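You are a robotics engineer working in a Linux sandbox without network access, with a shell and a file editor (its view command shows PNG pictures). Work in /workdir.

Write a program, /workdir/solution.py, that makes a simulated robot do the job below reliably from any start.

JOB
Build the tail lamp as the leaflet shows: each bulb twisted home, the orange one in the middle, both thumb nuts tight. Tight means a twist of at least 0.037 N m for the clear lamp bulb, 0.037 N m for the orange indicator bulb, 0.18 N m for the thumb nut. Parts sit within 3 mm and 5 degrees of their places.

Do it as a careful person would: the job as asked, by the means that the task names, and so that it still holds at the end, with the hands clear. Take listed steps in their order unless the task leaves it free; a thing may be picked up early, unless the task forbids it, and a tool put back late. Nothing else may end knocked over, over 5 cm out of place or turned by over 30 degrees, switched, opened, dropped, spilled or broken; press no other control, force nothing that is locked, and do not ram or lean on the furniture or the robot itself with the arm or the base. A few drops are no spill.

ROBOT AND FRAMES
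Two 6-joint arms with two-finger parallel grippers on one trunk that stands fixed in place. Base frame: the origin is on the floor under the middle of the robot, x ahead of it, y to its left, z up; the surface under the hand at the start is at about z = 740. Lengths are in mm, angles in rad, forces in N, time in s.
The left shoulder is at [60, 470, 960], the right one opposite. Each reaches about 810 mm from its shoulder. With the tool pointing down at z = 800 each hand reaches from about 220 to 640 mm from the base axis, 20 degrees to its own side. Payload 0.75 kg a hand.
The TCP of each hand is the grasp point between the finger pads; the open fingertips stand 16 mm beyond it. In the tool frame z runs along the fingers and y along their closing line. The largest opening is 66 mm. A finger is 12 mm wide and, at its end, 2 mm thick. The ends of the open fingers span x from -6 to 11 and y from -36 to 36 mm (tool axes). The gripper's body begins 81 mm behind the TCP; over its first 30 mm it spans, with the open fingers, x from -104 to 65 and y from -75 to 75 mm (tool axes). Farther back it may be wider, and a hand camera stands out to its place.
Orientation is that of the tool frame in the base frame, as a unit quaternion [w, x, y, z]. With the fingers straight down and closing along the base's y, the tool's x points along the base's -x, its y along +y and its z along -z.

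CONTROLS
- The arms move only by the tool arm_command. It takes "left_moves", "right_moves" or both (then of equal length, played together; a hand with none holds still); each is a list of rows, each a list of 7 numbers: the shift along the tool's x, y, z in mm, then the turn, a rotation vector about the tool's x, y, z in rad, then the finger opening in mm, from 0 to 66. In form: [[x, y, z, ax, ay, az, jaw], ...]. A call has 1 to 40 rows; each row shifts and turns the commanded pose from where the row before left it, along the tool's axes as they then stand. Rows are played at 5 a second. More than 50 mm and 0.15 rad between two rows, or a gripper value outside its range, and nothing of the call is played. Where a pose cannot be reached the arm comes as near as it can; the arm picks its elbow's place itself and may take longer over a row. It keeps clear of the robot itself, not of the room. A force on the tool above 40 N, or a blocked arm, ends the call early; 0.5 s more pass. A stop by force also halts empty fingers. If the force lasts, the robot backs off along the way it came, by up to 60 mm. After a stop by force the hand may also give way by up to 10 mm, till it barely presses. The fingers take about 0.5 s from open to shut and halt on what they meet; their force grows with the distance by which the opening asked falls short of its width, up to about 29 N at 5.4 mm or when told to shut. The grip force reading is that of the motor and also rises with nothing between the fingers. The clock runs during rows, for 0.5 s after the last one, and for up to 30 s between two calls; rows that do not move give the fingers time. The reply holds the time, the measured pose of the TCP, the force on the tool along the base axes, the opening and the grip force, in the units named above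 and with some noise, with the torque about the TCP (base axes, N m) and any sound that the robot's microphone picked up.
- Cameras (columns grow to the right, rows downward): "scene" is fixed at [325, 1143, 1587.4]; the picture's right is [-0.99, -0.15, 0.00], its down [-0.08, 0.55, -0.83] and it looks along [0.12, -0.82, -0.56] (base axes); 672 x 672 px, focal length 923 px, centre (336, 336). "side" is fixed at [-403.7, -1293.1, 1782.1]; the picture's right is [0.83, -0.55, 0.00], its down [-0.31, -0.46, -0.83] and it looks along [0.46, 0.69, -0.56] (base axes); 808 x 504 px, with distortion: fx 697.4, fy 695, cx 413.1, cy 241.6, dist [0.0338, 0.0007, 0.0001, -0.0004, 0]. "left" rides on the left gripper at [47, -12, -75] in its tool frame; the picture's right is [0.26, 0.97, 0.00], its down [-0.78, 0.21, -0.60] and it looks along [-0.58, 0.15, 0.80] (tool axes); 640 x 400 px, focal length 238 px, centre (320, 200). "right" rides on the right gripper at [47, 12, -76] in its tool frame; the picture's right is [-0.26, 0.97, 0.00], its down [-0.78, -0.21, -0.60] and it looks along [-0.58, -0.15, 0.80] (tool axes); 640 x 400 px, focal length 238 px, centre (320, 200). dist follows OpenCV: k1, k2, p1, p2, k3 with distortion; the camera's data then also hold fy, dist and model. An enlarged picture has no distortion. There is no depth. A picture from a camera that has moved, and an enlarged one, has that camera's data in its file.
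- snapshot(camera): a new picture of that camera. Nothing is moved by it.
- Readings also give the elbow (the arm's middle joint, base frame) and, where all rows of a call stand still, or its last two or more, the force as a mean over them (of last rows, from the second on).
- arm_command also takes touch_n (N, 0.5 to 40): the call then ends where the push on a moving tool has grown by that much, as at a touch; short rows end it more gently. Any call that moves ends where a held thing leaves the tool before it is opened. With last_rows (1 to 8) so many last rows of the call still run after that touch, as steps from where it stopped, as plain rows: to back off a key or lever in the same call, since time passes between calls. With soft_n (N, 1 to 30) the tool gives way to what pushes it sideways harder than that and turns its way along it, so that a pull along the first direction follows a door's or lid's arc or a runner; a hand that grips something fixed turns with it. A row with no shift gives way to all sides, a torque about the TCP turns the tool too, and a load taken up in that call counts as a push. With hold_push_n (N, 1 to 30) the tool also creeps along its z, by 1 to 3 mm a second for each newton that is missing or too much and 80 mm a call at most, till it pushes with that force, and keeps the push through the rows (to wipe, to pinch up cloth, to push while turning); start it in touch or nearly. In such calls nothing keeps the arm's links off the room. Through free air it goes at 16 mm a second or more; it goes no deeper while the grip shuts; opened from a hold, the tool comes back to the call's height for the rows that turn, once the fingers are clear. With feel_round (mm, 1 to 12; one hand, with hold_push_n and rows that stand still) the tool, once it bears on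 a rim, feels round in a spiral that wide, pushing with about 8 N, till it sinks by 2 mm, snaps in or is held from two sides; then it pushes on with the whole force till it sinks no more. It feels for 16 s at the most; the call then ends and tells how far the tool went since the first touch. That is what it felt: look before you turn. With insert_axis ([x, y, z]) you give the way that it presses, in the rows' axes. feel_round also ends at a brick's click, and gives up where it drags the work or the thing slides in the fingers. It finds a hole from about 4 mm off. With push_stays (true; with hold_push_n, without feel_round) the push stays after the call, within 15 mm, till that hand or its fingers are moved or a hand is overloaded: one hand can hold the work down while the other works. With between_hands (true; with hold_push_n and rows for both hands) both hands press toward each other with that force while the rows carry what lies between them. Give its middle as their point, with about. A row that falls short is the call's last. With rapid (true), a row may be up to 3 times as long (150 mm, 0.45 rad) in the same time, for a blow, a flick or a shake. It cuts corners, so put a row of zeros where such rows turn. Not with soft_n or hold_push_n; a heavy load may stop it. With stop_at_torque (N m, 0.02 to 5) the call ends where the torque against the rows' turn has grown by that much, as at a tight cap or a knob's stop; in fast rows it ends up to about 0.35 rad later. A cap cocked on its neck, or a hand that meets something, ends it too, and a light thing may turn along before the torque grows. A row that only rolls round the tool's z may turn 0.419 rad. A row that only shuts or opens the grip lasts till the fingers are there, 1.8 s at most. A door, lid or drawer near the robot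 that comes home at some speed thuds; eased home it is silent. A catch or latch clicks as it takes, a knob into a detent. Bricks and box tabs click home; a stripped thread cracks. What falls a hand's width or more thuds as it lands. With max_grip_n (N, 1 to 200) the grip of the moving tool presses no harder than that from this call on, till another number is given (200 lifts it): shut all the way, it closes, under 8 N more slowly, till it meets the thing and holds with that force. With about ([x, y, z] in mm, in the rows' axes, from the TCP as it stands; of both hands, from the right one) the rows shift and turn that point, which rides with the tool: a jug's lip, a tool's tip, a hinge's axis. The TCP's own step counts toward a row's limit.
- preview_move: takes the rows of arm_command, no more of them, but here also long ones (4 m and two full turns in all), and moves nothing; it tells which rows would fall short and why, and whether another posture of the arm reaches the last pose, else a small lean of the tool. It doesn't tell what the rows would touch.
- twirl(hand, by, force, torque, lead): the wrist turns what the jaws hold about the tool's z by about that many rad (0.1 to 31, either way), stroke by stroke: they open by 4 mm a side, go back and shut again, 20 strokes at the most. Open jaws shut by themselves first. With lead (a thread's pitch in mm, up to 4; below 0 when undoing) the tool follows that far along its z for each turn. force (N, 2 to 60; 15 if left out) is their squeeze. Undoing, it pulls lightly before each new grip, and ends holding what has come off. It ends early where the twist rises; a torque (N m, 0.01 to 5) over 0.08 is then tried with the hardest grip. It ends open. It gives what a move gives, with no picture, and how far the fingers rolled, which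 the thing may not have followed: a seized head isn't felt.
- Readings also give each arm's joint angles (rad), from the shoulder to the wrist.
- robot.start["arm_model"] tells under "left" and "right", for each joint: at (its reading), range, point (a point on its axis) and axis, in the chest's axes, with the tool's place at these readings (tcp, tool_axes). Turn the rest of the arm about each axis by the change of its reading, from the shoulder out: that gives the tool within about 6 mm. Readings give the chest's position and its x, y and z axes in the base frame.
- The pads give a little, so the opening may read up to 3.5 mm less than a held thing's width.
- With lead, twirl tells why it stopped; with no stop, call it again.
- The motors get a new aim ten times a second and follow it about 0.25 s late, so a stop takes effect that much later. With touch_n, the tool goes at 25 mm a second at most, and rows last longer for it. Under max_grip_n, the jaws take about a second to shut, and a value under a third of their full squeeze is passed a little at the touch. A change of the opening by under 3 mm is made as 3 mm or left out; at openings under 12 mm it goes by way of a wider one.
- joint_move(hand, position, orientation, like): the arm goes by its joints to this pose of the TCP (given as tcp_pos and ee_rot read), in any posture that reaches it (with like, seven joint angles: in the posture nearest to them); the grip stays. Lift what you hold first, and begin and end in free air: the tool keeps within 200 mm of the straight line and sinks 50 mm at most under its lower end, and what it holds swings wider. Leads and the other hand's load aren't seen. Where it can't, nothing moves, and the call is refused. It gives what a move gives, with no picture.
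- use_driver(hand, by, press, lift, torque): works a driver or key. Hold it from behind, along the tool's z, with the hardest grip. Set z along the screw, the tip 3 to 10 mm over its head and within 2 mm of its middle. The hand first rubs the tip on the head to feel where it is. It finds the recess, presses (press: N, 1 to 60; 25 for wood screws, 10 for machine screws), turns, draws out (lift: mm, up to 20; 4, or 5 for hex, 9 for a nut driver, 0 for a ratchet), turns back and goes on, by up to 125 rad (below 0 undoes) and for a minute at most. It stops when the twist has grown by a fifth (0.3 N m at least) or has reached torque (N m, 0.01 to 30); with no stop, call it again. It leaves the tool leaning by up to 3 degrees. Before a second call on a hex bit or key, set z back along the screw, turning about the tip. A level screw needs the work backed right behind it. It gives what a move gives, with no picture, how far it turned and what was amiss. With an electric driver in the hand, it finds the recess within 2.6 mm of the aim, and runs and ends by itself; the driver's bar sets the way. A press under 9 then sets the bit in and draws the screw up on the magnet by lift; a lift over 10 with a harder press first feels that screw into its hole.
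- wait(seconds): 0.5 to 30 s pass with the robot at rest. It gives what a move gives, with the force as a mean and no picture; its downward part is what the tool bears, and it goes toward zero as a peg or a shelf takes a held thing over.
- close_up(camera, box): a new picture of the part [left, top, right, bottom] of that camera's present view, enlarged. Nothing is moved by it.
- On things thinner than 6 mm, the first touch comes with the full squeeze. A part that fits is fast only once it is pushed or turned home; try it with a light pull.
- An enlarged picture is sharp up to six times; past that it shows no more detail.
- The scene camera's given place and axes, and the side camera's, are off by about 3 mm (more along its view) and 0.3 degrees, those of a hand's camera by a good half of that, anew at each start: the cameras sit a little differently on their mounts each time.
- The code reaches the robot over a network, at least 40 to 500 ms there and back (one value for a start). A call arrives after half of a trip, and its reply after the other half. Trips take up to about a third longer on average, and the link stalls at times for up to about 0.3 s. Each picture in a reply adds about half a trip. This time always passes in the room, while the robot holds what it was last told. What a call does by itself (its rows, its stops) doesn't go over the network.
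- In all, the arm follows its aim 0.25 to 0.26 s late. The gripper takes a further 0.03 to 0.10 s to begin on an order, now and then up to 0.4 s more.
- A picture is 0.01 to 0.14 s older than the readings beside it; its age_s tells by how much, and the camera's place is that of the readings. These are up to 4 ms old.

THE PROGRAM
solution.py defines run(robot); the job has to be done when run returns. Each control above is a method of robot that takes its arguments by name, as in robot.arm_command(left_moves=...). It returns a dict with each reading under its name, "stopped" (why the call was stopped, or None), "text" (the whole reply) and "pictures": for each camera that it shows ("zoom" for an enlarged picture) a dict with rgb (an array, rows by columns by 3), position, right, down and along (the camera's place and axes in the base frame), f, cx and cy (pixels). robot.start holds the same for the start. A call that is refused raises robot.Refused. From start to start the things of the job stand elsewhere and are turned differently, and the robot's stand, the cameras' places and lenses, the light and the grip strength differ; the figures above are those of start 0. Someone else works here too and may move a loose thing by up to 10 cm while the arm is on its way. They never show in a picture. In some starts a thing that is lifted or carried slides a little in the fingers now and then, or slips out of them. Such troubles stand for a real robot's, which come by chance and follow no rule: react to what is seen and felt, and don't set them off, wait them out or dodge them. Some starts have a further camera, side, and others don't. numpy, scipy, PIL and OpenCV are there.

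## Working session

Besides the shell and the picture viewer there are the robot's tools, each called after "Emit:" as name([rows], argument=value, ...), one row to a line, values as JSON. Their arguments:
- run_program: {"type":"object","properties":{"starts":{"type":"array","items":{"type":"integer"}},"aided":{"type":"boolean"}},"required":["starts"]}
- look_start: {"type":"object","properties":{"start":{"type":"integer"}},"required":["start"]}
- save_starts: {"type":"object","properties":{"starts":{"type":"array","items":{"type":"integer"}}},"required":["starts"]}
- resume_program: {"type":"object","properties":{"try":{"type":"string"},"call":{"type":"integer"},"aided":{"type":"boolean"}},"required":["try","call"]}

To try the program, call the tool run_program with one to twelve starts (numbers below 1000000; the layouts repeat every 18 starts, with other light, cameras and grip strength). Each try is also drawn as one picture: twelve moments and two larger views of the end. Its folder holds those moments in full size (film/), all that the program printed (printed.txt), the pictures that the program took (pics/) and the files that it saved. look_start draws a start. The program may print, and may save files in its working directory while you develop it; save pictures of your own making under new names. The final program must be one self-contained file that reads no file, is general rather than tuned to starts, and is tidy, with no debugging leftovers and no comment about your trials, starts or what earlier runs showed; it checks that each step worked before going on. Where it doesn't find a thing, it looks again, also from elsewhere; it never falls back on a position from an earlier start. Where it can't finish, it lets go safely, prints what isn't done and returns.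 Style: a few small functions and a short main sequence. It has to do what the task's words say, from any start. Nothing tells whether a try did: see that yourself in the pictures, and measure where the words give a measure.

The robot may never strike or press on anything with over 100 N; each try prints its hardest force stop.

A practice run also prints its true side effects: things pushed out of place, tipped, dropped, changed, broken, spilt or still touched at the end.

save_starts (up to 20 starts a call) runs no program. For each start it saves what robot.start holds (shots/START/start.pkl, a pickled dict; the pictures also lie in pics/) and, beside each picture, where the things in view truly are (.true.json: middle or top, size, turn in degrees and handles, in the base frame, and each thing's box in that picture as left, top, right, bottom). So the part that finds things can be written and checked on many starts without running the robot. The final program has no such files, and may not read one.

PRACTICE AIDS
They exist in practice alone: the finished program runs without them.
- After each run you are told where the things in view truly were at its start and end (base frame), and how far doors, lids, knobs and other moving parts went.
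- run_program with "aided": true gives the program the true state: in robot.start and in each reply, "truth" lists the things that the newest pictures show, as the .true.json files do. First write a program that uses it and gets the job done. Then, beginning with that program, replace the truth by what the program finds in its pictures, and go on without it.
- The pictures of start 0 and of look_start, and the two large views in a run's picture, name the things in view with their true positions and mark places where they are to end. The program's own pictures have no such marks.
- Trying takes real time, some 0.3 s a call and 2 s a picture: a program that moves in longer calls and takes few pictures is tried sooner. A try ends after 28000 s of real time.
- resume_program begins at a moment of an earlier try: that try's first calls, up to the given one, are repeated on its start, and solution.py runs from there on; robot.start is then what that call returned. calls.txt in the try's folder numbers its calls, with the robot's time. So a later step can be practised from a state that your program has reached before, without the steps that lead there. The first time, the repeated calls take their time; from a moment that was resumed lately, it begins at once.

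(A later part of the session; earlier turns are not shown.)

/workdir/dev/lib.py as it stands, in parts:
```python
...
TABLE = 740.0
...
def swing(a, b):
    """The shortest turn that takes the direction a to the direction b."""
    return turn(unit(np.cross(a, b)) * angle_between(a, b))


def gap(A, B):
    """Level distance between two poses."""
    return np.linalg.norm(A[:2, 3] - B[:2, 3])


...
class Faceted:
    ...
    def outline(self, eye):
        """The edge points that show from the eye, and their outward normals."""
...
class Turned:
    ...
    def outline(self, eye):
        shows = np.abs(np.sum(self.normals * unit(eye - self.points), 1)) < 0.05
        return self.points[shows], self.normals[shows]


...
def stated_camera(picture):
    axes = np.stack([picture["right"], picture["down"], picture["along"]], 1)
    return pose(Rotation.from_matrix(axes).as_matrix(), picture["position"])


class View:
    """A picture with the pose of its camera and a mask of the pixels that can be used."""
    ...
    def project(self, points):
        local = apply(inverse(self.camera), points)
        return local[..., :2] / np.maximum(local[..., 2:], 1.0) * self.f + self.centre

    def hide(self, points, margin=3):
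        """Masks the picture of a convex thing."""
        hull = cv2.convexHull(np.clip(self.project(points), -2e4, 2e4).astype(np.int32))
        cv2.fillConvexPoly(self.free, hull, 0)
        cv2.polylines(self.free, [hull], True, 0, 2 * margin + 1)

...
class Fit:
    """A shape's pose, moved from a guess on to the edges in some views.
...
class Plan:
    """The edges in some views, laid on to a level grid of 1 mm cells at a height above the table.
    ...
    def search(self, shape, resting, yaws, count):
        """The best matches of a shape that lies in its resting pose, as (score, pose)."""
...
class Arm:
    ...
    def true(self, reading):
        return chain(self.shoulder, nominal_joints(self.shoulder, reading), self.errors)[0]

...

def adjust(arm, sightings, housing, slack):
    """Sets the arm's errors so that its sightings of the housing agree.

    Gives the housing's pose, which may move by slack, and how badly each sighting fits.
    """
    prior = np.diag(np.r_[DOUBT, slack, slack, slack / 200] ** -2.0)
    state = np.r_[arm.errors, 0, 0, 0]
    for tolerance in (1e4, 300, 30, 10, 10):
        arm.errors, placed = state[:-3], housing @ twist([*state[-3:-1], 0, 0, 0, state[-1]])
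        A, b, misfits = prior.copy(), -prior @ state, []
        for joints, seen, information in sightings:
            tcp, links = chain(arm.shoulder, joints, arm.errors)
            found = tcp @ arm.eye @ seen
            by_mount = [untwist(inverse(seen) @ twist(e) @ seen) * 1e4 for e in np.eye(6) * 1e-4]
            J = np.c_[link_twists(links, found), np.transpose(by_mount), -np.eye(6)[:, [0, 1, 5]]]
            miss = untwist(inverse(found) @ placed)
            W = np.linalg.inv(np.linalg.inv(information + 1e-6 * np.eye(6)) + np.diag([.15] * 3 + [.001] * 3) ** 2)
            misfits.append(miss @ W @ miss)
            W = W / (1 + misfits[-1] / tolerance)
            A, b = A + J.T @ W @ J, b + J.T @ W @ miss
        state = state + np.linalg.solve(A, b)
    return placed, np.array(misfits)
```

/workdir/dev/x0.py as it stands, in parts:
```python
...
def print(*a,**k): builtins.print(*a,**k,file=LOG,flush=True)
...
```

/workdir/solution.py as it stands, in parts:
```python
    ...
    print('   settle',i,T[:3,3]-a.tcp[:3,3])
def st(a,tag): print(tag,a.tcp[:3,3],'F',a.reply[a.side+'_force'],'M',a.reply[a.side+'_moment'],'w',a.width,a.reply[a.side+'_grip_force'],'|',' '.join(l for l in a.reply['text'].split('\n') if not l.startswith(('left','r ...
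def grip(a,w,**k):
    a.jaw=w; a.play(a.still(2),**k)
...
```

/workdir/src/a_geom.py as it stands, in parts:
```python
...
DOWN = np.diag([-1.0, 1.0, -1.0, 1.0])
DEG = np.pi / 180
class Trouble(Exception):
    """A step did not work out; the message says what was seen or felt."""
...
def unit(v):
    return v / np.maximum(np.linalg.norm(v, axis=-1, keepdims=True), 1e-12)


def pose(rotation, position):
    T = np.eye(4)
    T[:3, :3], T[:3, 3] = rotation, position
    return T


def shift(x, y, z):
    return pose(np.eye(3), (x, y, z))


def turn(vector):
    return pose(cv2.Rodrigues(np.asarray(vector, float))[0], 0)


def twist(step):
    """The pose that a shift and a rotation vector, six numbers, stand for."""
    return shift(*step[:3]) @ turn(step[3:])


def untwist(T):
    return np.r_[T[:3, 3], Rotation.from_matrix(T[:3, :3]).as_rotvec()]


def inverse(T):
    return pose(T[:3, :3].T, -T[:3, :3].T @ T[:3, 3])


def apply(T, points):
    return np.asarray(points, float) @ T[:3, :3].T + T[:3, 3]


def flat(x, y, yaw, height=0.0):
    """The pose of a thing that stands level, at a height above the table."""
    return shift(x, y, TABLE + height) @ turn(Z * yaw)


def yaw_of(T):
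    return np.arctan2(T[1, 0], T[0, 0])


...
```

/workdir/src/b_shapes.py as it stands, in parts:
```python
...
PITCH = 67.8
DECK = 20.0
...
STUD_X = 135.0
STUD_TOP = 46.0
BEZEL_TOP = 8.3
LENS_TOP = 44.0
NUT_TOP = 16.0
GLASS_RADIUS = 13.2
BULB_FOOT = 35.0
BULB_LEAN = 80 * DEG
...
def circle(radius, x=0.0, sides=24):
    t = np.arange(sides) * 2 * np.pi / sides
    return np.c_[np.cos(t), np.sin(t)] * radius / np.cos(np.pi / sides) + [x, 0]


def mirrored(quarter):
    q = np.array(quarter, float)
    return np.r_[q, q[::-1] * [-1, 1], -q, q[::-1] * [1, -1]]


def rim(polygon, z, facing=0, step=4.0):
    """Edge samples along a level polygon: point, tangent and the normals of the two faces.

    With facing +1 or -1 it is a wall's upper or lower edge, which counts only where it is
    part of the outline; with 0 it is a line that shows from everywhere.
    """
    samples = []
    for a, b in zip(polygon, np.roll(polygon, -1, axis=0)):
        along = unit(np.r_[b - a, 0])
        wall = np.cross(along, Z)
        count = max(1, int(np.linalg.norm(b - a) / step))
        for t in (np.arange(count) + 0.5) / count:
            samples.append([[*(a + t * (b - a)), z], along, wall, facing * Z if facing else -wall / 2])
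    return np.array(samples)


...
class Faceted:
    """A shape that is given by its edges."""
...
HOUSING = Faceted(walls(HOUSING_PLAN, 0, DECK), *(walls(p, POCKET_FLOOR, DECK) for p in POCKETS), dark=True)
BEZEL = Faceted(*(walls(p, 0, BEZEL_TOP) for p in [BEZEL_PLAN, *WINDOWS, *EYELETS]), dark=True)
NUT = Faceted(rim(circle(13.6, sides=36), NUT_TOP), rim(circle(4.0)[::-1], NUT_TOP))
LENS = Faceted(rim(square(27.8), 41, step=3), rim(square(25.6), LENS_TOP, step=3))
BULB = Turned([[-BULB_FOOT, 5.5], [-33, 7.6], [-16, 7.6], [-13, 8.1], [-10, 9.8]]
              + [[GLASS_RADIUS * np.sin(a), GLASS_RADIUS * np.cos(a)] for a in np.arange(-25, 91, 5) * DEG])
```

```bash
cd /workdir
cp -r src tmp/src_v0
python3 - <<'E'
s=open('src/a_geom.py').read()
s=s.replace('''def flat(''','''def spread(poses, points):
    """The points, placed at each of many poses."""
    return points @ np.swapaxes(poses[..., :3, :3], -1, -2) + poses[..., None, :3, 3]


def flat(''')
s=s.replace('''def yaw_of''','''def yaws(count):
    return np.array([turn(Z * 2 * np.pi * k / count) for k in range(count)])


def about(point, rotation):
    return shift(*point) @ rotation @ shift(*-np.asarray(point))


def yaw_of''')
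open('src/a_geom.py','w').write(s)
E
cat > src/d_arm.py <<'E'
# ---------------------------------------------------------------- the arms

UPPER_ARM, FOREARM, HAND = 305.85, 300.0, 199.8
OPEN = 66.0

# From the shoulder to the TCP: the part of a twist that each link moves along, its nominal
# length, the joint that turns it, and how far the real arm may differ.
LINKS = [(0, 0, None, 8), (1, 0, None, 8), (2, 0, None, 5), (3, 0, None, .005), (4, 0, None, .005),
         (5, 0, 0, .03), (0, 0, None, 1.5), (4, 0, 1, .01), (2, UPPER_ARM, None, 1.5),
         (3, 0, None, .002), (5, 0, None, .002), (4, 0, 2, .01), (2, FOREARM, None, 1.5),
         (1, 0, None, 1), (5, 0, 3, .07), (0, 0, None, .5), (4, 0, 4, .05), (1, 0, None, .5),
         (3, 0, None, .002), (5, 0, 5, .07), (2, HAND, None, .2)]
DOUBT = np.r_[[link[3] for link in LINKS], 1.5, 1.5, 2.5, .003, .003, .003]
JOINT_LINKS = [i for i, link in enumerate(LINKS) if link[2] is not None]
JOINT_LOW = np.array([-2.6, -1.5, 0.22, -2.0, 0.25, -2.9])
JOINT_HIGH = np.array([2.6, 1.39, 2.8, 2.0, 2.1, 2.9])
FRICTION_LAG = np.array([.006, .014, .007, .0025, .002, .007])


def chain(shoulder, joints, errors):
    """The TCP's pose, and the pose of each link on the way to it."""
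    T, links = shift(*shoulder), []
    for (part, length, joint, _), error in zip(LINKS, errors):
        amount = length + error + (0 if joint is None else joints[joint])
        T = T @ (shift(*np.eye(3)[part] * amount) if part < 3 else turn(np.eye(3)[part - 3] * amount))
        links.append(T)
    return T, links


def link_twists(links, T):
    """How the pose T, in its own axes, moves with each link."""
    local = inverse(T) @ np.array(links)
    part = np.array([link[0] for link in LINKS])
    axis = local[np.arange(len(links)), :3, part % 3]
    turning = (part >= 3)[:, None]
    return np.c_[np.where(turning, np.cross(local[:, :3, 3], axis), axis), axis * turning].T


def damped_solve(J, miss, weights, damping):
    J = J * np.array(weights)[:, None]
    return np.linalg.solve(J.T @ J + damping ** 2 * np.eye(J.shape[1]), J.T @ (miss * weights))


def nominal_joints(shoulder, T):
    """Joint angles for one pose or many, elbow up; a pose that is too far gives a straight elbow."""
    wrist = T[..., :3, 3] - HAND * T[..., :3, 2] - shoulder
    far = np.clip(np.linalg.norm(wrist, axis=-1), 20, UPPER_ARM + FOREARM - 0.01)
    upper = (np.arccos(unit(wrist)[..., 2])
             - np.arccos((UPPER_ARM ** 2 + far ** 2 - FOREARM ** 2) / (2 * UPPER_ARM * far)))
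    elbow = np.arccos((far ** 2 - UPPER_ARM ** 2 - FOREARM ** 2) / (2 * UPPER_ARM * FOREARM))
    level, pitch = unit(wrist * (1, 1, 0)), (upper + elbow)[..., None]
    side, ahead = np.cross(Z, level), level * np.sin(pitch) + Z * np.cos(pitch)
    M = np.stack([np.cross(side, ahead), side, ahead], -2) @ T[..., :3, :3]
    return np.stack([np.arctan2(wrist[..., 1], wrist[..., 0]), upper, elbow, np.arctan2(M[..., 1, 2], M[..., 0, 2]),
                     np.arccos(np.clip(M[..., 2, 2], -1, 1)), np.arctan2(M[..., 2, 1], -M[..., 2, 0])], -1)


def finger(jaw, side):
    """Points along the edges of one finger, in the tool frame."""
    sections = ((-4, 10, 16, 3), (-9, 14, 5, 6), (-14, 18, -8, 10), (-21, 24, -23, 15), (-27, 29, -38, 19),
                (-20, 29, -55, 19))
    return np.array([[x, side * (jaw / 2 + y), z] for *xs, z, thick in sections for x in xs for y in (0, thick)])


GRIPPER_BODY = np.r_[lattice((-24, -78, -95), (24, 78, -56), 24), lattice((-108, -25, -128), (-30, 25, -78), 26),
                     lattice((44, -25, -92), (68, 25, -66), 26)]


class Arm:
    """One arm. Its methods take and give true poses; `errors` links them to the readings."""

    def __init__(self, robot, side):
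        self.robot, self.side = robot, side
        self.outward = 1 if side == "left" else -1
        self.shoulder = np.add(robot.start["chest position"], robot.start["arm_model"][side]["point"][1])
        self.errors = np.zeros(len(DOUBT))
        self.jaw, self.load, self.in_hand = OPEN, None, np.eye(4)
        self.lag = self.trail = np.zeros(6)
        self.note(robot.start, halted=True)
        self.mount = inverse(self.reading) @ stated_camera(robot.start["pictures"][side])

    def note(self, reply, halted):
        """Takes in new readings, and keeps track of how far friction holds each joint back."""
        w, x, y, z = reply[self.side + "_ee_rot"]
        self.reading = pose(Rotation.from_quat([x, y, z, w]).as_matrix(), reply[self.side + "_tcp_pos"])
        self.width, self.reply = reply[self.side + "_width"], reply
        if halted:
            self.aim = self.reading
        trail = nominal_joints(self.shoulder, self.aim) - nominal_joints(self.shoulder, self.reading)
        self.lag, self.trail = np.clip(self.lag + trail - self.trail, -FRICTION_LAG, FRICTION_LAG), trail

    @property
    def tcp(self):
        return chain(self.shoulder, nominal_joints(self.shoulder, self.reading), self.errors)[0]

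    @property
    def eye(self):
        """The hand camera's true pose in the tool frame."""
        return self.mount @ twist(self.errors[-6:])

    def as_read(self, T):
        """The reading at which the TCP is truly at T."""
        joints = self.joints(T)
        for _ in range(3):
            there, links = chain(self.shoulder, joints, self.errors)
            joints = joints + damped_solve(link_twists(links, there)[:, JOINT_LINKS], untwist(inverse(there) @ T),
                                           [1, 1, 1, 100, 100, 100], 12)
        return chain(self.shoulder, joints, 0 * self.errors)[0]

    def joints(self, poses):
        """Nearly the joint readings at true poses."""
        return nominal_joints(self.shoulder + self.errors[:3], poses) - self.errors[JOINT_LINKS]

    def strain(self, poses):
        """A cost that grows toward the joints' limits and is infinite beyond them."""
        joints = self.joints(poses)
        room = np.minimum(joints - JOINT_LOW, JOINT_HIGH - joints)
        return np.where(room > 0, 3 * np.exp(-np.abs(room) / 0.2), np.inf).sum(-1)

    def bulk(self, jaw=None):
        """Points on the gripper and on what it holds, in the tool frame."""
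        jaw = max(self.jaw, self.width) if jaw is None else jaw
        load = [apply(self.in_hand, self.load.kind.points)] if self.load else []
        return np.concatenate([finger(jaw, -1), finger(jaw, 1), GRIPPER_BODY, *load])

    def rows_needed(self, aim, step):
        move = untwist(inverse(self.aim) @ aim)
        return int(max(np.linalg.norm(move[:3]) / step, np.linalg.norm(move[3:]) / 0.14)) + 1

    def rows_to(self, aim, count):
        """Rows that take the commanded pose straight to a new one."""
        move, self.aim = untwist(inverse(self.aim) @ aim) / count, aim
        return [[*map(float, move[:3] @ turn(move[3:] * i)[:3, :3]), *map(float, move[3:]), float(self.jaw)]
                for i in range(count)]

    def miss(self, T):
        """The shift and turn that take the load, or else the TCP, to where it is with the tool at T."""
        now, wanted = self.tcp @ self.in_hand, T @ self.in_hand
        return np.r_[wanted[:3, 3] - now[:3, 3], untwist(wanted @ inverse(now))[3:]]

    def corrected_aim(self, miss):
        """The commanded pose that makes up for a miss; the wrist, which has least friction, does the fine part."""
        now, links = chain(self.shoulder, nominal_joints(self.shoulder, self.reading), self.errors)
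        J = link_twists(links, shift(*(now @ self.in_hand)[:3, 3]))[:, JOINT_LINKS]
        step = damped_solve(J, miss, [1, 1, 1, 100, 100, 100], 20)
        step[:3] *= np.abs(step[:3]) * np.linalg.norm(J[:3, :3], axis=0) > 1
        step[3:] = damped_solve(J[:, 3:], miss - J[:, :3] @ step[:3], [1, 1, 0.2, 20, 20, 60], 5)
        way = np.clip(step / 0.003, -1, 1)
        take_up = np.maximum((0.7 * FRICTION_LAG * way - self.lag) * np.sign(way), 0) * way
        joints = nominal_joints(self.shoulder, self.aim) + 0.85 * step + take_up - 0.5 * self.lag * (step == 0)
        return chain(self.shoulder, joints, 0 * self.errors)[0]

    def look(self, at=None, zoom=1.0):
        """A view from the hand camera, enlarged round a point, with the fingers masked."""
        if zoom == 1:
            picture = self.robot.snapshot(camera=self.side)["pictures"][self.side]
        else:
            whole = View(self.robot.start["pictures"][self.side], self.tcp @ self.eye)
            picture = enlarged(self.robot, self.side, whole, at, zoom)
        self.reading = stated_camera(picture) @ inverse(self.mount)
        view = View(picture, self.tcp @ self.eye)
        for side in (-1, 1):
            view.hide(apply(self.tcp, finger(self.width, side)), int(4 * zoom))
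        return view


def enlarged(robot, camera, whole, at, zoom):
    size = np.array(whole.free.shape[::-1])
    half = size / zoom / 2
    middle = np.clip(whole.project(at), half, size - half)
    box = [int(round(v)) for v in (*(middle - half), *(middle + half))]
    return robot.close_up(camera=camera, box=box)["pictures"]["zoom"]


def drive(aims, step=25.0, rest=2, **options):
    """Takes one arm or both through commanded poses, in step. Tells why they were stopped, if they were."""
    arms, rows = list(aims), {arm: [] for arm in aims}
    for stage in zip(*aims.values()):
        count = max(arm.rows_needed(aim, step) for arm, aim in zip(arms, stage))
        for arm, aim in zip(arms, stage):
            rows[arm] += arm.rows_to(aim, count)
    for arm in arms:
        rows[arm] += [[0, 0, 0, 0, 0, 0, float(arm.jaw)]] * rest
    for first in range(0, len(rows[arms[0]]), 40):
        moves = {arm.side + "_moves": rows[arm][first:first + 40] for arm in arms}
        reply = arms[0].robot.arm_command(**moves, **options)
        for arm in arms:
            arm.note(reply, halted=reply["stopped"])
        if reply["stopped"]:
            return reply["stopped"]
    return None


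def check(arms, stopped):
    for arm in arms:
        if arm.load and arm.width < arm.load.kind.width / 3 and arm.width < 3:
            raise Trouble(f"the {arm.load.name} slipped out of the fingers")
    if stopped:
        raise Trouble(stopped)


def follow(paths, step=25.0, **options):
    """Moves one arm or both through true poses."""
    check(paths, drive({arm: map(arm.as_read, path) for arm, path in paths.items()}, step, **options))


def correct(misses):
    check(misses, drive({arm: [arm.corrected_aim(miss)] for arm, miss in misses.items()}))


def settle(goals, across=1.0, height=1.5, tries=12):
    """Corrects what friction and sag leave, until the hands are this near their goals."""
    for _ in range(tries):
        misses = {arm: arm.miss(T) for arm, T in goals.items()}
        misses = {arm: np.r_[np.clip(miss[:3], -6, 6), miss[3:]] for arm, miss in misses.items()
                  if np.hypot(*miss[:2]) > across or abs(miss[2]) > height or abs(miss[5]) > across / 60
                  or np.hypot(*miss[3:5]) > 0.025}
        if not misses:
            return True
        correct(misses)
    return False


def lower(goals, step=3.0, patience=3):
    """Goes straight down toward the goals until something bears the hands. Tells how far above them they are."""
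    stalls = dict.fromkeys(goals, 0)
    above = {arm: -arm.miss(T)[2] for arm, T in goals.items()}
    while going := [arm for arm in goals if stalls[arm] < patience and above[arm] > 0.5]:
        correct({arm: np.maximum(arm.miss(goals[arm]), [-9, -9, -step, -1, -1, -1]) for arm in going})
        for arm in going:
            now = -arm.miss(goals[arm])[2]
            stalls[arm] = stalls[arm] + 1 if now > above[arm] - 0.7 else 0
            above[arm] = min(now, above[arm])
    return max(-arm.miss(T)[2] for arm, T in goals.items())


def set_jaws(arms, jaw, **options):
    for arm in arms:
        arm.jaw = jaw
    drive(dict.fromkeys(arms, []), rest=2, **options)


E
python3 - <<'E'
s=open('/workdir/tmp/src_v0/d_arm.py').read()
open('/workdir/tmp/adjust.py','w').write(s[s.index('def adjust'):])
s=open('/workdir/src/b_shapes.py').read()
s=s.replace('''def rim(''','''def lattice(low, high, step):
    """Points on the surface of a box."""
    lines = [np.linspace(a, b, int(np.ceil((b - a) / step)) + 1) for a, b in zip(low, high)]
    points = np.array(list(itertools.product(*lines)))
    return points[np.any((points == low) | (points == high), axis=1)]


def rim(''')
s=s.rstrip('\n')+'''
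BLOCK = Faceted(rim(mirrored([[80, 24]]), 17), *(rim(circle(8.75, k * 55), 17) for k in (-1, 0, 1)))

PAD = shift(2, 0, 8)
LYING = shift(0, 0, GLASS_RADIUS) @ turn(Y * BULB_LEAN)


def grips(places, leans):
    """Tool poses with the pads at each place, closing along its y and leaning about it by so many degrees."""
    return np.array([place @ turn(Y * lean * DEG) @ DOWN @ inverse(PAD) for place in places for lean in leans])


class Kind:
    """What a sort of part looks like, how much room it takes and how it can be held.

    level is the height of its clearest edges, and it looks the same from `folds` sides.
    """

    def __init__(self, shape, boxes, level, folds, holds=np.empty((0, 4, 4)), width=0.0, squeeze=200, resting=np.eye(4)):
        self.shape, self.level, self.folds, self.resting = shape, level, folds, resting
        self.boxes = [lattice(low, high, 25) for low, high in boxes]
        self.points = np.concatenate(self.boxes)
        self.holds, self.width, self.squeeze = inverse(resting) @ holds, width, squeeze


LEANS = (-36, -27, -18, -9, 0, 9, 18, 27, 35)
STUDS = [((x - 4, -4, 0), (x + 4, 4, STUD_TOP)) for x in (-STUD_X, STUD_X)]
BARS = [S @ shift(PITCH / 2, 0, 9.5) @ F for S in yaws(4) for F in yaws(2)]

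HOUSINGS = Kind(HOUSING, [((-115, -38, 0), (115, 38, DECK)), ((-168, -28, 0), (151, 28, DECK)), *STUDS], 18, 2)
BLOCKS = Kind(BLOCK, [((-80, -24, 0), (80, 24, 17))], 17, 2)
BEZELS = Kind(BEZEL, [((-115, -38, 0), (115, 38, BEZEL_TOP)), ((-151, -21, 0), (151, 21, BEZEL_TOP))], 6, 2,
              grips(BARS[:4], LEANS), 8.8)
LENSES = Kind(LENS, [((-32, -32, 0), (32, 32, 5)), ((-28, -28, 0), (28, 28, LENS_TOP))], 42, 4,
              grips([shift(0, 0, 28)], LEANS), 56.5, 20)
NUTS = Kind(NUT, [((-13, -13, 0), (13, 13, NUT_TOP))], NUT_TOP, 24, grips([shift(0, 0, 12)], LEANS), 27.5, 20)
BULBS = Kind(BULB, [((-13, -13, -13), (13, 13, 13)), ((-8, -8, -BULB_FOOT), (8, 8, 0))], 11, 1,
             grips(shift(0, 0, GLASS_RADIUS) @ yaws(2), (-42, *LEANS)), 26.0, 15, LYING)


class Part:
    def __init__(self, name, kind, T):
        self.name, self.kind, self.pose = name, kind, T


'''
open('/workdir/src/b_shapes.py','w').write(s)
E
python3 - <<'E'
import json,glob,numpy as np
for k in range(18):
    T={}
    for f in glob.glob(f'/workdir/shots/{k}/pics/*.true.json'):
        d=json.load(open(f)); d=d if isinstance(d,list) else d.get('things',d)
        for t in d: T[t['name']]=t
    s=f'{k:2d}'
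    for n in('lamp housing','lamp bezel'):
        t=T[n]; y=np.radians(t['yaw']); u=np.array([np.cos(y),np.sin(y)]); c=np.array(t['centre'][:2])+u*8.5*(n=='lamp housing'); u=u*np.sign(u[1])
        s+=f" | {c.round()} {t['yaw']:5.0f} L{np.linalg.norm(c+135*u-[60,470]):.0f} R{np.linalg.norm(c-135*u-[60,-470]):.0f} mid {min(np.linalg.norm(c-[60,470]),np.linalg.norm(c-[60,-470])):.0f}"
    print(s,T['bulb block']['centre'][:2],T.get('leaflet',{}).get('centre'),T.get('leaflet',{}).get('yaw'))
E
```

```text
 0 | [505.  -5.]   -87 L555 R560 mid 644 | [ 665. -129.]   -92 L766 R635 mid 694 [500.0, -340.0] None None
 1 | [491.  80.]   -81 L484 R615 mid 582 | [638. 225.]  -101 L614 R788 mid 628 [450.0, -240.0] None None
 2 | [400. 100.]   -90 L414 R552 mid 503 | [546.  70.]   -95 L564 R624 mid 629 [400.0, -190.0] None None
 3 | [245. 127.]   -85 L271 R502 mid 390 | [481. -39.]  -104 L591 R491 mid 602 [350.0, -240.0] None None
 4 | [418.  20.]    93 L471 R509 mid 574 | [537.  16.]   -86 L566 R600 mid 659 [400.0, -290.0] None None
 5 | [353. 117.]   -92 L369 R536 mid 459 | [471. 121.]    89 L465 R612 mid 539 [350.0, -190.0] [714.0, 129.0, 873.0] -89.0
 6 | [450.  50.]   -90 L483 R548 mid 574 | [563. 223.]    82 L534 R740 mid 560 [450.0, -240.0] None None
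 7 | [319. -54.]    76 L489 R364 mid 490 | [ 479. -130.]   -94 L633 R458 mid 540 [350.0, -340.0] [752.0, -32.0, 873.0] -100.0
 8 | [404.  29.]   -87 L456 R506 mid 560 | [535.  64.]   100 L528 R640 mid 625 [400.0, -240.0] None None
 9 | [406.  98.]   -95 L430 R547 mid 509 | [563.   7.]   -99 L619 R592 mid 684 [384.0, -211.0] None None
10 | [407.   4.]   -96 L491 R475 mid 581 | [549. 190.]    91 L508 R719 mid 563 [400.0, -290.0] None None
11 | [458. -49.]   -93 L558 R484 mid 579 | [615. -82.]    96 L683 R623 mid 677 [450.0, -340.0] None None
12 | [411.  58.]   116 L412 R578 mid 542 | [583. 156.]    87 L560 R712 mid 610 [450.0, -240.0] None None
13 | [366.  27.]    80 L452 R461 mid 538 | [490. -13.]   -89 L551 R539 mid 627 [350.0, -340.0] [724.0, 47.0, 873.0] -81.0
14 | [429. 116.]   -90 L429 R583 mid 511 | [622.  56.]   -86 L619 R693 mid 698 [450.0, -140.0] None None
15 | [362.  30.]    72 L464 R454 mid 533 | [526.  10.]   -89 L566 R582 mid 655 [440.0, -257.0] [702.0, -12.0, 873.0] -91.0
16 | [297. -24.]   116 L413 R439 mid 505 | [513. -82.]   -88 L612 R523 mid 596 [350.0, -390.0] None None
17 | [346. 160.]    76 L365 R560 mid 422 | [534. -21.]    89 L595 R567 mid 653 [350.0, -190.0] [743.0, 113.0, 873.0] -86.0
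```

```bash
cd /workdir; cat > src/e_plan.py <<'E'
# ---------------------------------------------------------------- the bench and the ways across it

CELL = 2.0
MAP_LOW, MAP_CELLS = np.array([-200.0, -900.0]), np.array([600, 900])
STAND = np.array([[x, y, 835.0] for x in (-190, 175) for y in (-610, 610)])


class Heights:
    """The height of the table and of what stands on it, each thing widened by a margin."""

    def __init__(self, parts, margin):
        self.map = np.full(MAP_CELLS, TABLE, np.float32)
        solids = [apply(part.pose, box) for part in parts for box in part.kind.boxes] + [STAND]
        for solid in sorted(solids, key=lambda points: points[:, 2].max()):
            cells = np.round((solid[:, :2] - MAP_LOW) / CELL).astype(np.int32)
            cv2.fillConvexPoly(self.map, cv2.convexHull(cells[:, ::-1].copy()), solid[:, 2].max())
        size = 2 * round(margin / CELL) + 1
        self.map = cv2.dilate(self.map, cv2.getStructuringElement(cv2.MORPH_ELLIPSE, (size, size)))

    def headroom(self, poses, points):
        """How far the points, placed at each pose, could sink before one of them touches."""
        placed = spread(poses, points)
        cells = np.clip((placed[..., :2] - MAP_LOW) / CELL + 0.5, 0, MAP_CELLS - 1).astype(int)
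        return (placed[..., 2] - self.map[cells[..., 0], cells[..., 1]]).min(-1)


class Bench:
    """The robot's arms and what is known about the parts."""

    def __init__(self, robot):
        self.robot, self.arms = robot, [Arm(robot, "left"), Arm(robot, "right")]
        self.parts, self.housing, self.busy = [], None, set(self.arms)

    def heights(self, margin, without=None):
        loads = [arm.load for arm in self.arms]
        return Heights([part for part in self.parts if part is not without and part not in loads], margin)

    def nearest_arm(self, point):
        return min(self.arms, key=lambda arm: np.linalg.norm(point - arm.shoulder))

    def other(self, arm):
        return self.arms[1 - self.arms.index(arm)]


def route(arm, goal):
    """Poses from the hand to a goal: turning as the joints would, along a straight line where that can be done."""
    start, end = (nominal_joints(arm.shoulder, T) for T in (arm.reading, arm.as_read(goal)))
    count = int(np.max(np.abs(end - start) * [2.4, 2, 1.5, 1.2, 1.2, 1]) / 0.12) + 2
    curved = np.array([chain(arm.shoulder, q, arm.errors)[0] for q in np.linspace(start, end, count)])
    straight = curved.copy()
    straight[:, :3, 3] = np.linspace(curved[0, :3, 3], curved[-1, :3, 3], count)
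    return straight if np.isfinite(arm.strain(straight[1:-1])).all() else curved


def travel(bench, arm, goal, headroom=20.0):
    """Takes the hand over whatever is in its way to a goal, or to as low above it as leaves that headroom."""
    path = route(arm, goal)
    need = np.maximum(headroom - bench.heights(20).headroom(path, arm.bulk()), 0)
    need = np.minimum(np.maximum.accumulate(need), np.maximum.accumulate(need[::-1])[::-1])
    apart = np.abs(np.subtract.outer(*[np.arange(len(need))] * 2))
    end = shift(0, 0, need[-1]) @ path[-1]
    path[:, 2, 3] += np.max(need - 8 * np.maximum(apart - 1, 0), axis=1)
    bench.busy.add(arm)
    follow({arm: [*path, end]}, 30 if arm.load else 45)


def park(bench, arm):
    if arm in bench.busy:
        travel(bench, arm, flat(330, arm.outward * 600, arm.outward * 0.4, 260) @ DOWN, 40)
        bench.busy.remove(arm)


def take_turn(bench, arm):
    """Gets the other arm out of this one's way."""
    park(bench, bench.other(arm))
    return arm


class Effort:
    """Rates tool poses for an arm: near joint limits, things or the back of the bench is bad, touching is ruled out."""

    def __init__(self, bench, without=None):
        self.close, self.near = bench.heights(2, without), bench.heights(8, without)

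    def __call__(self, arm, poses, jaw):
        cost = np.maximum(arm.strain(poses), arm.strain(shift(0, 0, 60) @ poses)) + 4 * (1 + poses[..., 2, 2])
        within = np.isfinite(cost)
        poses, bulk = poses[within], arm.bulk(jaw, loaded=False)
        back = np.max(spread(poses, GRIPPER_BODY[::5]) @ [1, 0, -0.5], axis=-1, initial=0) + 0.5 * TABLE
        cost[within] += (np.where(self.close.headroom(poses, bulk) < -2, np.inf, 0)
                         + 3 * (self.near.headroom(poses, bulk) < -2) + np.maximum(back - 560, 0) / 30)
        return cost


def viewpoints(arm, target, distance, slants):
    """Tool poses from which the hand camera has the target in the clear part of its picture, and their slants."""
    ray = arm.eye[:3, :3] @ unit(np.array([0, -0.52, 1]))
    behind = DOWN @ shift(0, 0, -distance) @ swing(ray, Z) @ shift(*-arm.eye[:3, 3])
    tilts = [(slant, side @ turn(Y * slant * DEG)) for slant in slants for side in yaws(12 if slant else 1)]
    poses = np.concatenate([shift(*target) @ tilt @ yaws(12) @ behind for _, tilt in tilts])
    return poses, np.repeat([slant for slant, _ in tilts], 12)


def look_at(bench, arm, target, distance, zoom=1.0):
    """Takes the hand camera as nearly over a point as it goes, and gives its view."""
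    poses, slants = viewpoints(arm, target, distance, (0, 15, 30, 45, 60))
    moved = np.abs(arm.joints(poses) - arm.joints(arm.tcp))[:, 3:].sum(1)
    cost = Effort(bench)(arm, poses, OPEN) + slants / 8 + moved / 2
    if not np.isfinite(cost.min()):
        raise Trouble(f"no hand camera can be taken near {np.round(target)}")
    travel(bench, take_turn(bench, arm), poses[cost.argmin()])
    if arm.jaw != OPEN:
        set_jaws([arm], OPEN)
    return arm.look(target, zoom)


def opening(kind):
    return min(kind.width + 14, OPEN)


def pick_costs(bench, effort, kind, T):
    """The effort of each arm, hold and side for taking or putting a part at one pose or many."""
    poses = T[..., None, None, :, :] @ yaws(kind.folds) @ kind.holds[:, None]
    return np.stack([effort(arm, poses, opening(kind)) for arm in bench.arms], -3)


def seat_costs(bench, effort, kind, seats):
    """The effort of each arm and hold for putting a part at each of its seats."""
    return np.stack([effort(arm, seats @ kind.holds[:, None], kind.width + 5) for arm in bench.arms])


def free_spots(bench, part):
    """Poses on the table, among the other parts, where a part can be put down for a new grip."""
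    places = np.array([other.pose[:3, 3] for other in bench.parts])
    grid = itertools.product(np.arange(bench.front + 20, places[:, 0].max(), 35), np.arange(-280, 281, 35))
    count = max(12 // part.kind.folds, 1)
    spots = np.array([flat(x, y, 2 * np.pi * k / count / part.kind.folds) for x, y in grid for k in range(count)])
    spots = spots @ part.kind.resting
    on_table = spread(spots, part.kind.points)[..., 0].min(-1) > bench.front - 20
    spots = spots[on_table & (bench.heights(22, part).headroom(spots, part.kind.points) > -4)]
    return spots[np.random.default_rng(0).permutation(len(spots))[:250]]


def plan(bench, part, seats):
    """Chooses the arm and the tool pose to take a part with.

    Where no single grip gets it to one of its seats, it also gives a spot to put it down on the way.
    """
    effort, kind, spot = Effort(bench, part), part.kind, None
    here, seated = pick_costs(bench, effort, kind, part.pose), seat_costs(bench, effort, kind, seats).min(-1)
    total = here + seated[..., None]
    if total.min() > 9 and len(spots := free_spots(bench, part)):
        there = pick_costs(bench, effort, kind, spots).min(-1)
        way = np.array([gap(part.pose, T) + gap(T, seats[0]) for T in spots]) - gap(part.pose, seats[0])
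        onward = np.minimum((there + seated).min((1, 2)), 30 + np.array([gap(T, seats[0]) for T in spots]) / 20)
        relay = (here.min(-1) + there).min((1, 2)) + onward + way / 100 + 4
        if relay.min() < total.min():
            spot, total = spots[relay.argmin()], here + there[relay.argmin()][..., None]
    if not np.isfinite(total.min()):
        raise Trouble(f"no hand can get at the {part.name}")
    arm, hold, side = np.unravel_index(total.argmin(), total.shape)
    return bench.arms[arm], yaws(kind.folds)[side], kind.holds[hold], spot


E
python3 - <<'E'
s=open('/workdir/src/d_arm.py').read()
s=s.replace('''    def bulk(self, jaw=None):''','''    def bulk(self, jaw=None, loaded=True):''').replace("if self.load else []","if self.load and loaded else []")
open('/workdir/src/d_arm.py','w').write(s)
E
cat > src/f_cal.py <<'E'
# ---------------------------------------------------------------- calibration

E
cat tmp/adjust.py >> src/f_cal.py
cat >> src/f_cal.py <<'E'
def varied_viewpoints(arm, target, count):
    """Views of a point, well above the parts, with joint angles as unlike each other as can be."""
    poses = np.concatenate([viewpoints(arm, target, far, (0, 15, 30, 42, 52))[0] for far in (190, 230, 280, 330)])
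    joints, bulk = arm.joints(poses), spread(poses, arm.bulk())
    fit = ((arm.strain(poses) < 3) & (np.abs(joints[:, 3]) < 1.3) & (poses[:, 2, 2] < -0.7)
           & (bulk[..., 2].min(1) > TABLE + 90) & (Heights([], 30).headroom(poses, arm.bulk()) > 30)
           & (np.max(bulk[..., 0] - (bulk[..., 2] - TABLE) / 2, axis=1) < max(target[0], 520)))
    poses, joints = poses[fit], joints[fit] * [2, 1, 1, 1, 1.5, 0.5]
    chosen = [0]
    while len(chosen) < count:
        chosen.append(np.linalg.norm(joints[:, None] - joints[chosen], axis=2).min(1).argmax())
    return poses[sorted(chosen, key=lambda i: joints[i, 5])]


def calibrate(bench, arm, slack):
    """Finds how the arm differs from its readings, by looking at the housing from many sides."""
    housing, sightings = bench.housing, []
    placed = housing.pose
    for T in varied_viewpoints(arm, apply(placed, Z * DECK), 12):
        travel(bench, take_turn(bench, arm), T, 70)
        view, guess = arm.look(), placed
        if len(sightings) < 3:
            near = Plan([view], placed[:2, 3] - 240, placed[:2, 3] + 240, HOUSINGS.level)
            guess = near.search(HOUSING, np.eye(4), yaw_of(placed) + np.arange(-8, 9, 2) * DEG, 1)[0][1]
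        fit = Fit(HOUSING, [view], guess, [20, 20, 20, .1, .1, .1], (8, 6, 4, 3, 2, 1.2, .8))
        if fit.quality > 0.7 and fit.support > 60:
            sightings.append((nominal_joints(arm.shoulder, arm.reading), inverse(view.camera) @ fit.pose, fit.information))
            placed, misfits = adjust(arm, sightings, housing.pose, slack)
    print('cal', arm.side, misfits, arm.errors[JOINT_LINKS] / DEG, untwist(inverse(housing.pose) @ placed))
    housing.pose = placed


E
cat > dev/h0.py <<'E'
import pickle, time, builtins, sys, base64
LOG=open('log.txt','a')
def print(*a,**k): builtins.print(*a,**k,file=LOG,flush=True)
np.set_printoptions(precision=1,suppress=True,linewidth=200)
NPIC=[0]
def save(name,view,items=(),sc=1):
    im=cv2.resize(np.clip(view.image,0,255).astype(np.uint8)[:,:,::-1],None,fx=sc,fy=sc).copy()
    for shape,T in items:
        P,_=shape.outline(apply(inverse(T),view.camera[:3,3]))
        for u in view.project(apply(T,P)):
            if np.abs(u).max()<5000: cv2.circle(im,tuple(int((x+.5)*sc) for x in u),1,(0,255,0),-1)
    NPIC[0]+=1; cv2.putText(im,f'{NPIC[0]} {name}',(5,im.shape[0]-8),0,.8,(0,255,255),2); cv2.imwrite(f'v{NPIC[0]:03d}_{name}.jpg',im)
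def truth(r,name): return [t for t in r['truth'] if name in t['name']]
def tshow(robot,*names):
    r=robot.snapshot(camera='scene'); print('   truth',[(t['name'][:11],t['centre'],t['yaw'],t['tilt']) for n in names for t in truth(r,n)])
def tpose(t): return flat(*t['centre'][:2],t['yaw']*DEG)
def st(a,tag): print(tag,a.reply['time_s'],a.tcp[:3,3],'F',a.reply[a.side+'_force'],'M',a.reply[a.side+'_moment'],'w',a.width,a.reply[a.side+'_grip_force'],'|',' '.join(l for l in a.reply['text'].split('\n') if not l.startswith(('left','right','chest','time','stops so'))))
def spy(robot,name,at,cam='scene',z=5):
    p=robot.start['pictures'][cam]; q=enlarged(robot,cam,View(p,stated_camera(p)),at,z); save(name,View(q,stated_camera(q)))
def dv(A,B): return untwist(inverse(A)@B)*[1,1,1,57.3,57.3,57.3]
KINDS=dict(housing=HOUSINGS,block=BLOCKS,bezel=BEZELS,lens=LENSES,nut=NUTS,bulb=BULBS)
def dump(bench,name):
    d=dict(arms=[dict(errors=a.errors,aim=a.aim,mount=a.mount,jaw=a.jaw,lag=a.lag,trail=a.trail,shoulder=a.shoulder) for a in bench.arms],parts=[(p.name,p.pose) for p in bench.parts],front=bench.front,pics={k:{**p,'rgb':p['rgb'].shape} for k,p in bench.robot.start['pictures'].items()},model=bench.robot.start['arm_model'])
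    r=bench.robot.wait(seconds=.5); print('DUMP',name,r['time_s']); pickle.dump(d,open(name+'.pkl','wb'))
def restore(robot):
    d=pickle.loads(base64.b64decode(STATE)); robot.start['arm_model']=d['model']; robot.start['pictures']={k:{**p,'rgb':np.zeros(p['rgb'],np.uint8)} for k,p in d['pics'].items()}
    bench=Bench(robot)
    for a,x in zip(bench.arms,d['arms']): a.__dict__.update(x)
    bench.parts=[Part(n,KINDS[n.split()[-1]],T) for n,T in d['parts']]; bench.front=d['front']; bench.housing=named(bench,'housing')[0]
    return bench
def named(bench,n): return [p for p in bench.parts if p.name.endswith(n)]
def aided_setup(robot):
    bench=Bench(robot)
    for a in bench.arms: park(bench,a)
    r=robot.snapshot(camera='scene')
    for t in r['truth']+robot.start['truth']:
        k=KINDS.get(t['name'].split()[-1])
        if k and not any(gap(p.pose,tpose(t))<3 for p in bench.parts): bench.parts.append(Part(t['name'],k,tpose(t)@k.resting))
    bench.housing=named(bench,'housing')[0]; bench.housing.pose=bench.housing.pose@shift(8.5,0,0); bench.front=min(p.pose[0,3] for p in bench.parts)
    for a in bench.arms: calibrate(bench,a,.01)
    return bench
E
cat > dev/x4.py <<'E'
LEVEL=[3,3,.3,.003,.003,.1]
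def slack_of(kind): return [.3,3,3,.2,.01,.01] if kind is BULBS else LEVEL
def inspect(bench,part):
    k=part.kind; c=part.pose[:3,3]*[1,1,0]+Z*(TABLE+k.level); big=k in(BEZELS,HOUSINGS)
    v=look_at(bench,bench.nearest_arm(c),c,220 if big else 160,1 if big else 1.6); r=200 if big else 80
    s,T=Plan([v],c[:2]-r,c[:2]+r,k.level).search(k.shape,k.resting,np.arange(0,360/k.folds,2 if big else 6)*DEG,1)[0]
    f=Fit(k.shape,[v],T,slack_of(k)); print('inspect',part.name,round(s,2),f.quality,f.pose[:3,3]-part.pose[:3,3]); part.pose=f.pose; save('insp',v,[(k.shape,f.pose)])
def pick(bench,part,arm,side,hold):
    k=part.kind; part.pose=part.pose@side; take_turn(bench,arm); arm.jaw=opening(k)
    travel(bench,arm,part.pose@hold,12); v=arm.look(part.pose[:3,3],1 if k in(BEZELS,LENSES) else 2)
    f=Fit(k.shape,[v],part.pose,slack_of(k)); print(' hover',f.quality,dv(part.pose,f.pose)); save('hover',v,[(k.shape,f.pose)]); part.pose=f.pose
    T=part.pose@hold; settle({arm:shift(0,0,arm.tcp[2,3]-T[2,3])@T},2,9)
    drive({arm:[shift(0,0,T[2,3]+5-arm.tcp[2,3])@arm.aim]},10)
    ok=settle({arm:T},1.2,1.2); print(' at',ok,arm.miss(T)); before=arm.tcp
    set_jaws([arm],0,max_grip_n=k.squeeze); st(arm,' grip')
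    d=untwist(inverse(hold@inverse(before)@part.pose)); arm.in_hand=inverse(before)@part.pose; arm.in_hand[1,3]=inverse(hold)[1,3]; arm.load=part
    drive({arm:[shift(0,0,35)@arm.aim]},12); st(arm,' lift')
def inhand(arm,zoom):
    k=arm.load.kind; v=arm.look((arm.tcp@arm.in_hand)[:3,3],zoom); G=arm.tcp@arm.in_hand
    f=Fit(k.shape,[v],G,[2,2,2,.1,.1,.05] if k is BEZELS else [2,.3,2,.03,.15,.02]); print(' inhand',f.quality,dv(G,f.pose)); save('inhand',v,[(k.shape,f.pose)]); arm.in_hand=inverse(arm.tcp)@f.pose
def best_seat(bench,arm,seats):
    c=Effort(bench)(arm,seats@inverse(arm.in_hand),arm.width+5); return seats[c.argmin()]
def release(arm,T,extra=12):
    p=arm.load; arm.load=None; arm.in_hand=np.eye(4); p.pose=T; set_jaws([arm],min(66,p.kind.width+extra)); drive({arm:[shift(0,0,40)@arm.aim]},10)
def fetch(bench,part,seats):
    for _ in range(3):
        inspect(bench,part); t=time.process_time(); arm,side,hold,spot=plan(bench,part,bench.housing.pose@seats)
        print(' plan',arm.side,round(time.process_time()-t,1),arm.joints(part.pose@side@hold)*57,'lean',np.degrees(np.arccos(-(part.pose@hold)[2,2])).round(),None if spot is None else spot[:3,3])
        pick(bench,part,arm,side,hold); inhand(arm,1 if part.kind in(BEZELS,LENSES) else 2)
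        if spot is None: return arm
        S=best_seat(bench,arm,spot@yaws(part.kind.folds)); T=S@inverse(arm.in_hand); travel(bench,arm,T); follow({arm:[shift(0,0,8)@T]},10); print(' put',lower({arm:T})); release(arm,S)
def refit(bench,arm):
    v=arm.look(); 
    if arm.load and arm.load.kind is not BEZELS: v.hide(apply(arm.tcp@arm.in_hand,arm.load.kind.points))
    H=bench.housing.pose; f=Fit(HOUSING,[v],H,[3,3,.3,.003,.003,.03],(8,5,3,2,1.2,.8)); print(' housing',f.quality,f.support,dv(H,f.pose)); save('H',v,[(HOUSING,f.pose)]); bench.housing.pose=f.pose
def look_housing(bench):
    c=bench.housing.pose[:3,3]; a=[a for a in bench.arms if a in bench.busy][0]; look_at(bench,a,c,220); refit(bench,a)
def bring(bench,part,seats,gapz):
    arm=fetch(bench,part,seats); S=inverse(bench.housing.pose)@best_seat(bench,arm,bench.housing.pose@seats)
    travel(bench,arm,bench.housing.pose@S@inverse(arm.in_hand),14); refit(bench,arm); inhand(arm,1 if part.kind in(BEZELS,LENSES) else 2)
    T=bench.housing.pose@S@inverse(arm.in_hand); print(' place',arm.joints(T)*57); settle({arm:shift(0,0,arm.tcp[2,3]-T[2,3])@T},2,9)
    drive({arm:[shift(0,0,T[2,3]+gapz+4-arm.tcp[2,3])@arm.aim]},10); ok=settle({arm:shift(0,0,gapz)@T},.6,1.5,25); print(' over',ok,arm.miss(T))
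    return arm,T,bench.housing.pose@S
def do_bulb(bench,part,x):
    robot=bench.robot
    arm,T,S=bring(bench,part,shift(x,0,42)@yaws(24),15); spy(robot,'over',S[:3,3])
    print(' lower',lower({arm:T}),arm.miss(T)); st(arm,' down'); tshow(robot,' bulb','housing'); release(arm,S); tshow(robot,' bulb'); spy(robot,'in',S[:3,3]); look_housing(bench)
    part.pose=bench.housing.pose@shift(x,0,42)
def run(robot):
    bench=aided_setup(robot); dump(bench,'cal')
    do_bulb(bench,named(bench,'indicator bulb')[0],0)
    for p,x in zip(named(bench,'lamp bulb'),(-PITCH,PITCH)): do_bulb(bench,p,x)
    dump(bench,'bulbs')
E
cat > dev/mk.sh <<'E'
#!/bin/bash
cd /workdir; cat src/*.py > dev/lib.py; cp dev/lib.py solution.py
for f in "$@"; do
 if [[ $f == *.pkl ]]; then echo "STATE='$(base64 -w0 $f)'" >> solution.py; else cat $f >> solution.py; fi
done
python3 -m py_compile solution.py
E
cat > tmp/last.sh <<'E'
#!/bin/bash
# last.sh [n-th last] : prints the folder
ls -dt /workdir/runs/*/ | sed -n ${1:-1}p
E
chmod +x tmp/last.sh; dev/mk.sh dev/h0.py dev/x4.py
```

```text
(no output)
```

Emit:
run_program(starts=[13], aided=true)

```text
start 13: the program crashed; ended at 178 s after 59 calls; force stops 0; side effects: none; picture: runs/018_start13/film.png
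truly, at the start (base frame, mm): lamp housing middle [365.0, 19.0, 763.0], turned 80.0 degrees; red lens middle [236.0, 176.0, 762.0], turned 76.0 degrees; orange lens middle [326.0, 375.0, 762.0], turned -172.0 degrees; clear lens middle [356.0, 253.0, 762.0], turned -4.0 degrees; lamp bezel middle [490.0, -13.0, 744.0], turned -89.0 degrees; clear lamp bulb middle [252.0, -68.0, 751.0], turned 131.0 degrees; orange indicator bulb middle [223.0, -365.0, 751.0], turned -130.0 degrees; clear lamp bulb middle [432.0, -346.0, 751.0], turned -86.0 degrees; thumb nut middle [413.0, -256.0, 748.0], turned 156.0 degrees; thumb nut middle [381.0, -186.0, 748.0], turned 6.0 degrees; bulb block middle [350.0, -340.0, 748.0], turned -90.0 degrees; leaflet middle [724.0, 47.0, 873.0], turned -81.0 degrees
truly, at the end (base frame, mm): lamp housing middle [365.0, 19.0, 763.0], turned 80.0 degrees; red lens middle [236.0, 176.0, 762.0], turned 76.0 degrees; orange lens middle [326.0, 375.0, 762.0], turned -172.0 degrees; clear lens middle [356.0, 253.0, 762.0], turned -4.0 degrees; lamp bezel middle [490.0, -13.0, 744.0], turned -89.0 degrees; clear lamp bulb middle [252.0, -68.0, 751.0], turned 131.0 degrees; orange indicator bulb middle [223.0, -365.0, 751.0], turned -130.0 degrees; clear lamp bulb middle [432.0, -346.0, 751.0], turned -86.0 degrees; thumb nut middle [413.0, -256.0, 748.0], turned 156.0 degrees; thumb nut middle [381.0, -186.0, 748.0], turned 6.0 degrees; bulb block middle [350.0, -340.0, 748.0], turned -90.0 degrees
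Traceback (most recent call last):
  File "solution.py", line 925, in run
    do_bulb(bench,named(bench,'indicator bulb')[0],0)
    ~~~~~~~^^^^^^^^^^^^^^^^^^^^^^^^^^^^^^^^^^^^^^^^^^
  File "solution.py", line 920, in do_bulb
    arm,T,S=bring(bench,part,shift(x,0,42)@yaws(24),15); spy(robot,'over',S[:3,3])
            ~~~~~^^^^^^^^^^^^^^^^^^^^^^^^^^^^^^^^^^^^^^
  File "solution.py", line 913, in bring
    arm=fetch(bench,part,seats); S=inverse(bench.housing.pose)@best_seat(bench,arm,bench.housing.pose@seats)
  File "solution.py", line 901, in fetch
    inspect(bench,part); t=time.process_time(); arm,side,hold,spot=plan(bench,part,bench.housing.pose@seats)
                                                                   ~~~~^^^^^^^^^^^^^^^^^^^^^^^^^^^^^^^^^^^^^
  File "solution.py", line 771, in plan
    raise Trouble(f"no hand can get at the {part.name}")
<run_path>.Trouble: no hand can get at the orange indicator bulb
```

```bash
cd /workdir; cd $(tmp/last.sh); cut -c1-250 log.txt; ls
```

```text
cal left [    15.1 194233.4      0.3      4.2      0.7      2.5      3.5      1.8      2.3      9.4     17.3      3.8] [-0.  -0.2  0.1 -0.7  0.1  0.2] [-0.  0.  0.  0.  0.  0.]
cal right [ 4.5  1.5  1.6 11.2  5.   6.2  2.3  3.4  3.3  1.8  7.6  3.2] [ 0.2 -0.   0.3 -1.6  0.3  1.5] [-0. -0.  0.  0.  0.  0.]
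DUMP cal 171.7
inspect orange indicator bulb 0.91 0.8108108 [-2.2 11.7 -0.1]
cal.pkl
calls.txt
film
film.png
log.txt
pics
printed.txt
solution.py
v001_insp.jpg
```

```bash
cd /workdir; ls shots/13/pics; python3 - <<'E'
import sys,pickle; sys.path[:0]=['dev','tmp']
from lib import *
ims=[]
for k,cam in((13,'scene'),(7,'scene'),(3,'scene'),(0,'side')):
    s=pickle.load(open(f'shots/{k}/start.pkl','rb')); p=s['pictures'][cam]; v=View(p,stated_camera(p)); im=p['rgb'][:,:,::-1].copy()
    for z in(835,740):
        cv2.polylines(im,[v.project(np.array([[0,-610,z],[175,-610,z],[175,610,z],[0,610,z]],float)).astype(np.int32)],0,(0,255,0) if z>800 else (0,0,255),1)
    c=np.zeros((672,808,3),np.uint8); c[:im.shape[0],:im.shape[1]]=im; ims.append(c)
cv2.imwrite('tmp/m.png',np.vstack([np.hstack(ims[:2]),np.hstack(ims[2:])]))
E
```

```text
000_left.json
000_left.png
000_left.true.json
000_right.json
000_right.png
000_right.true.json
000_scene.json
000_scene.png
000_scene.true.json
000_side.json
000_side.png
000_side.true.json
```

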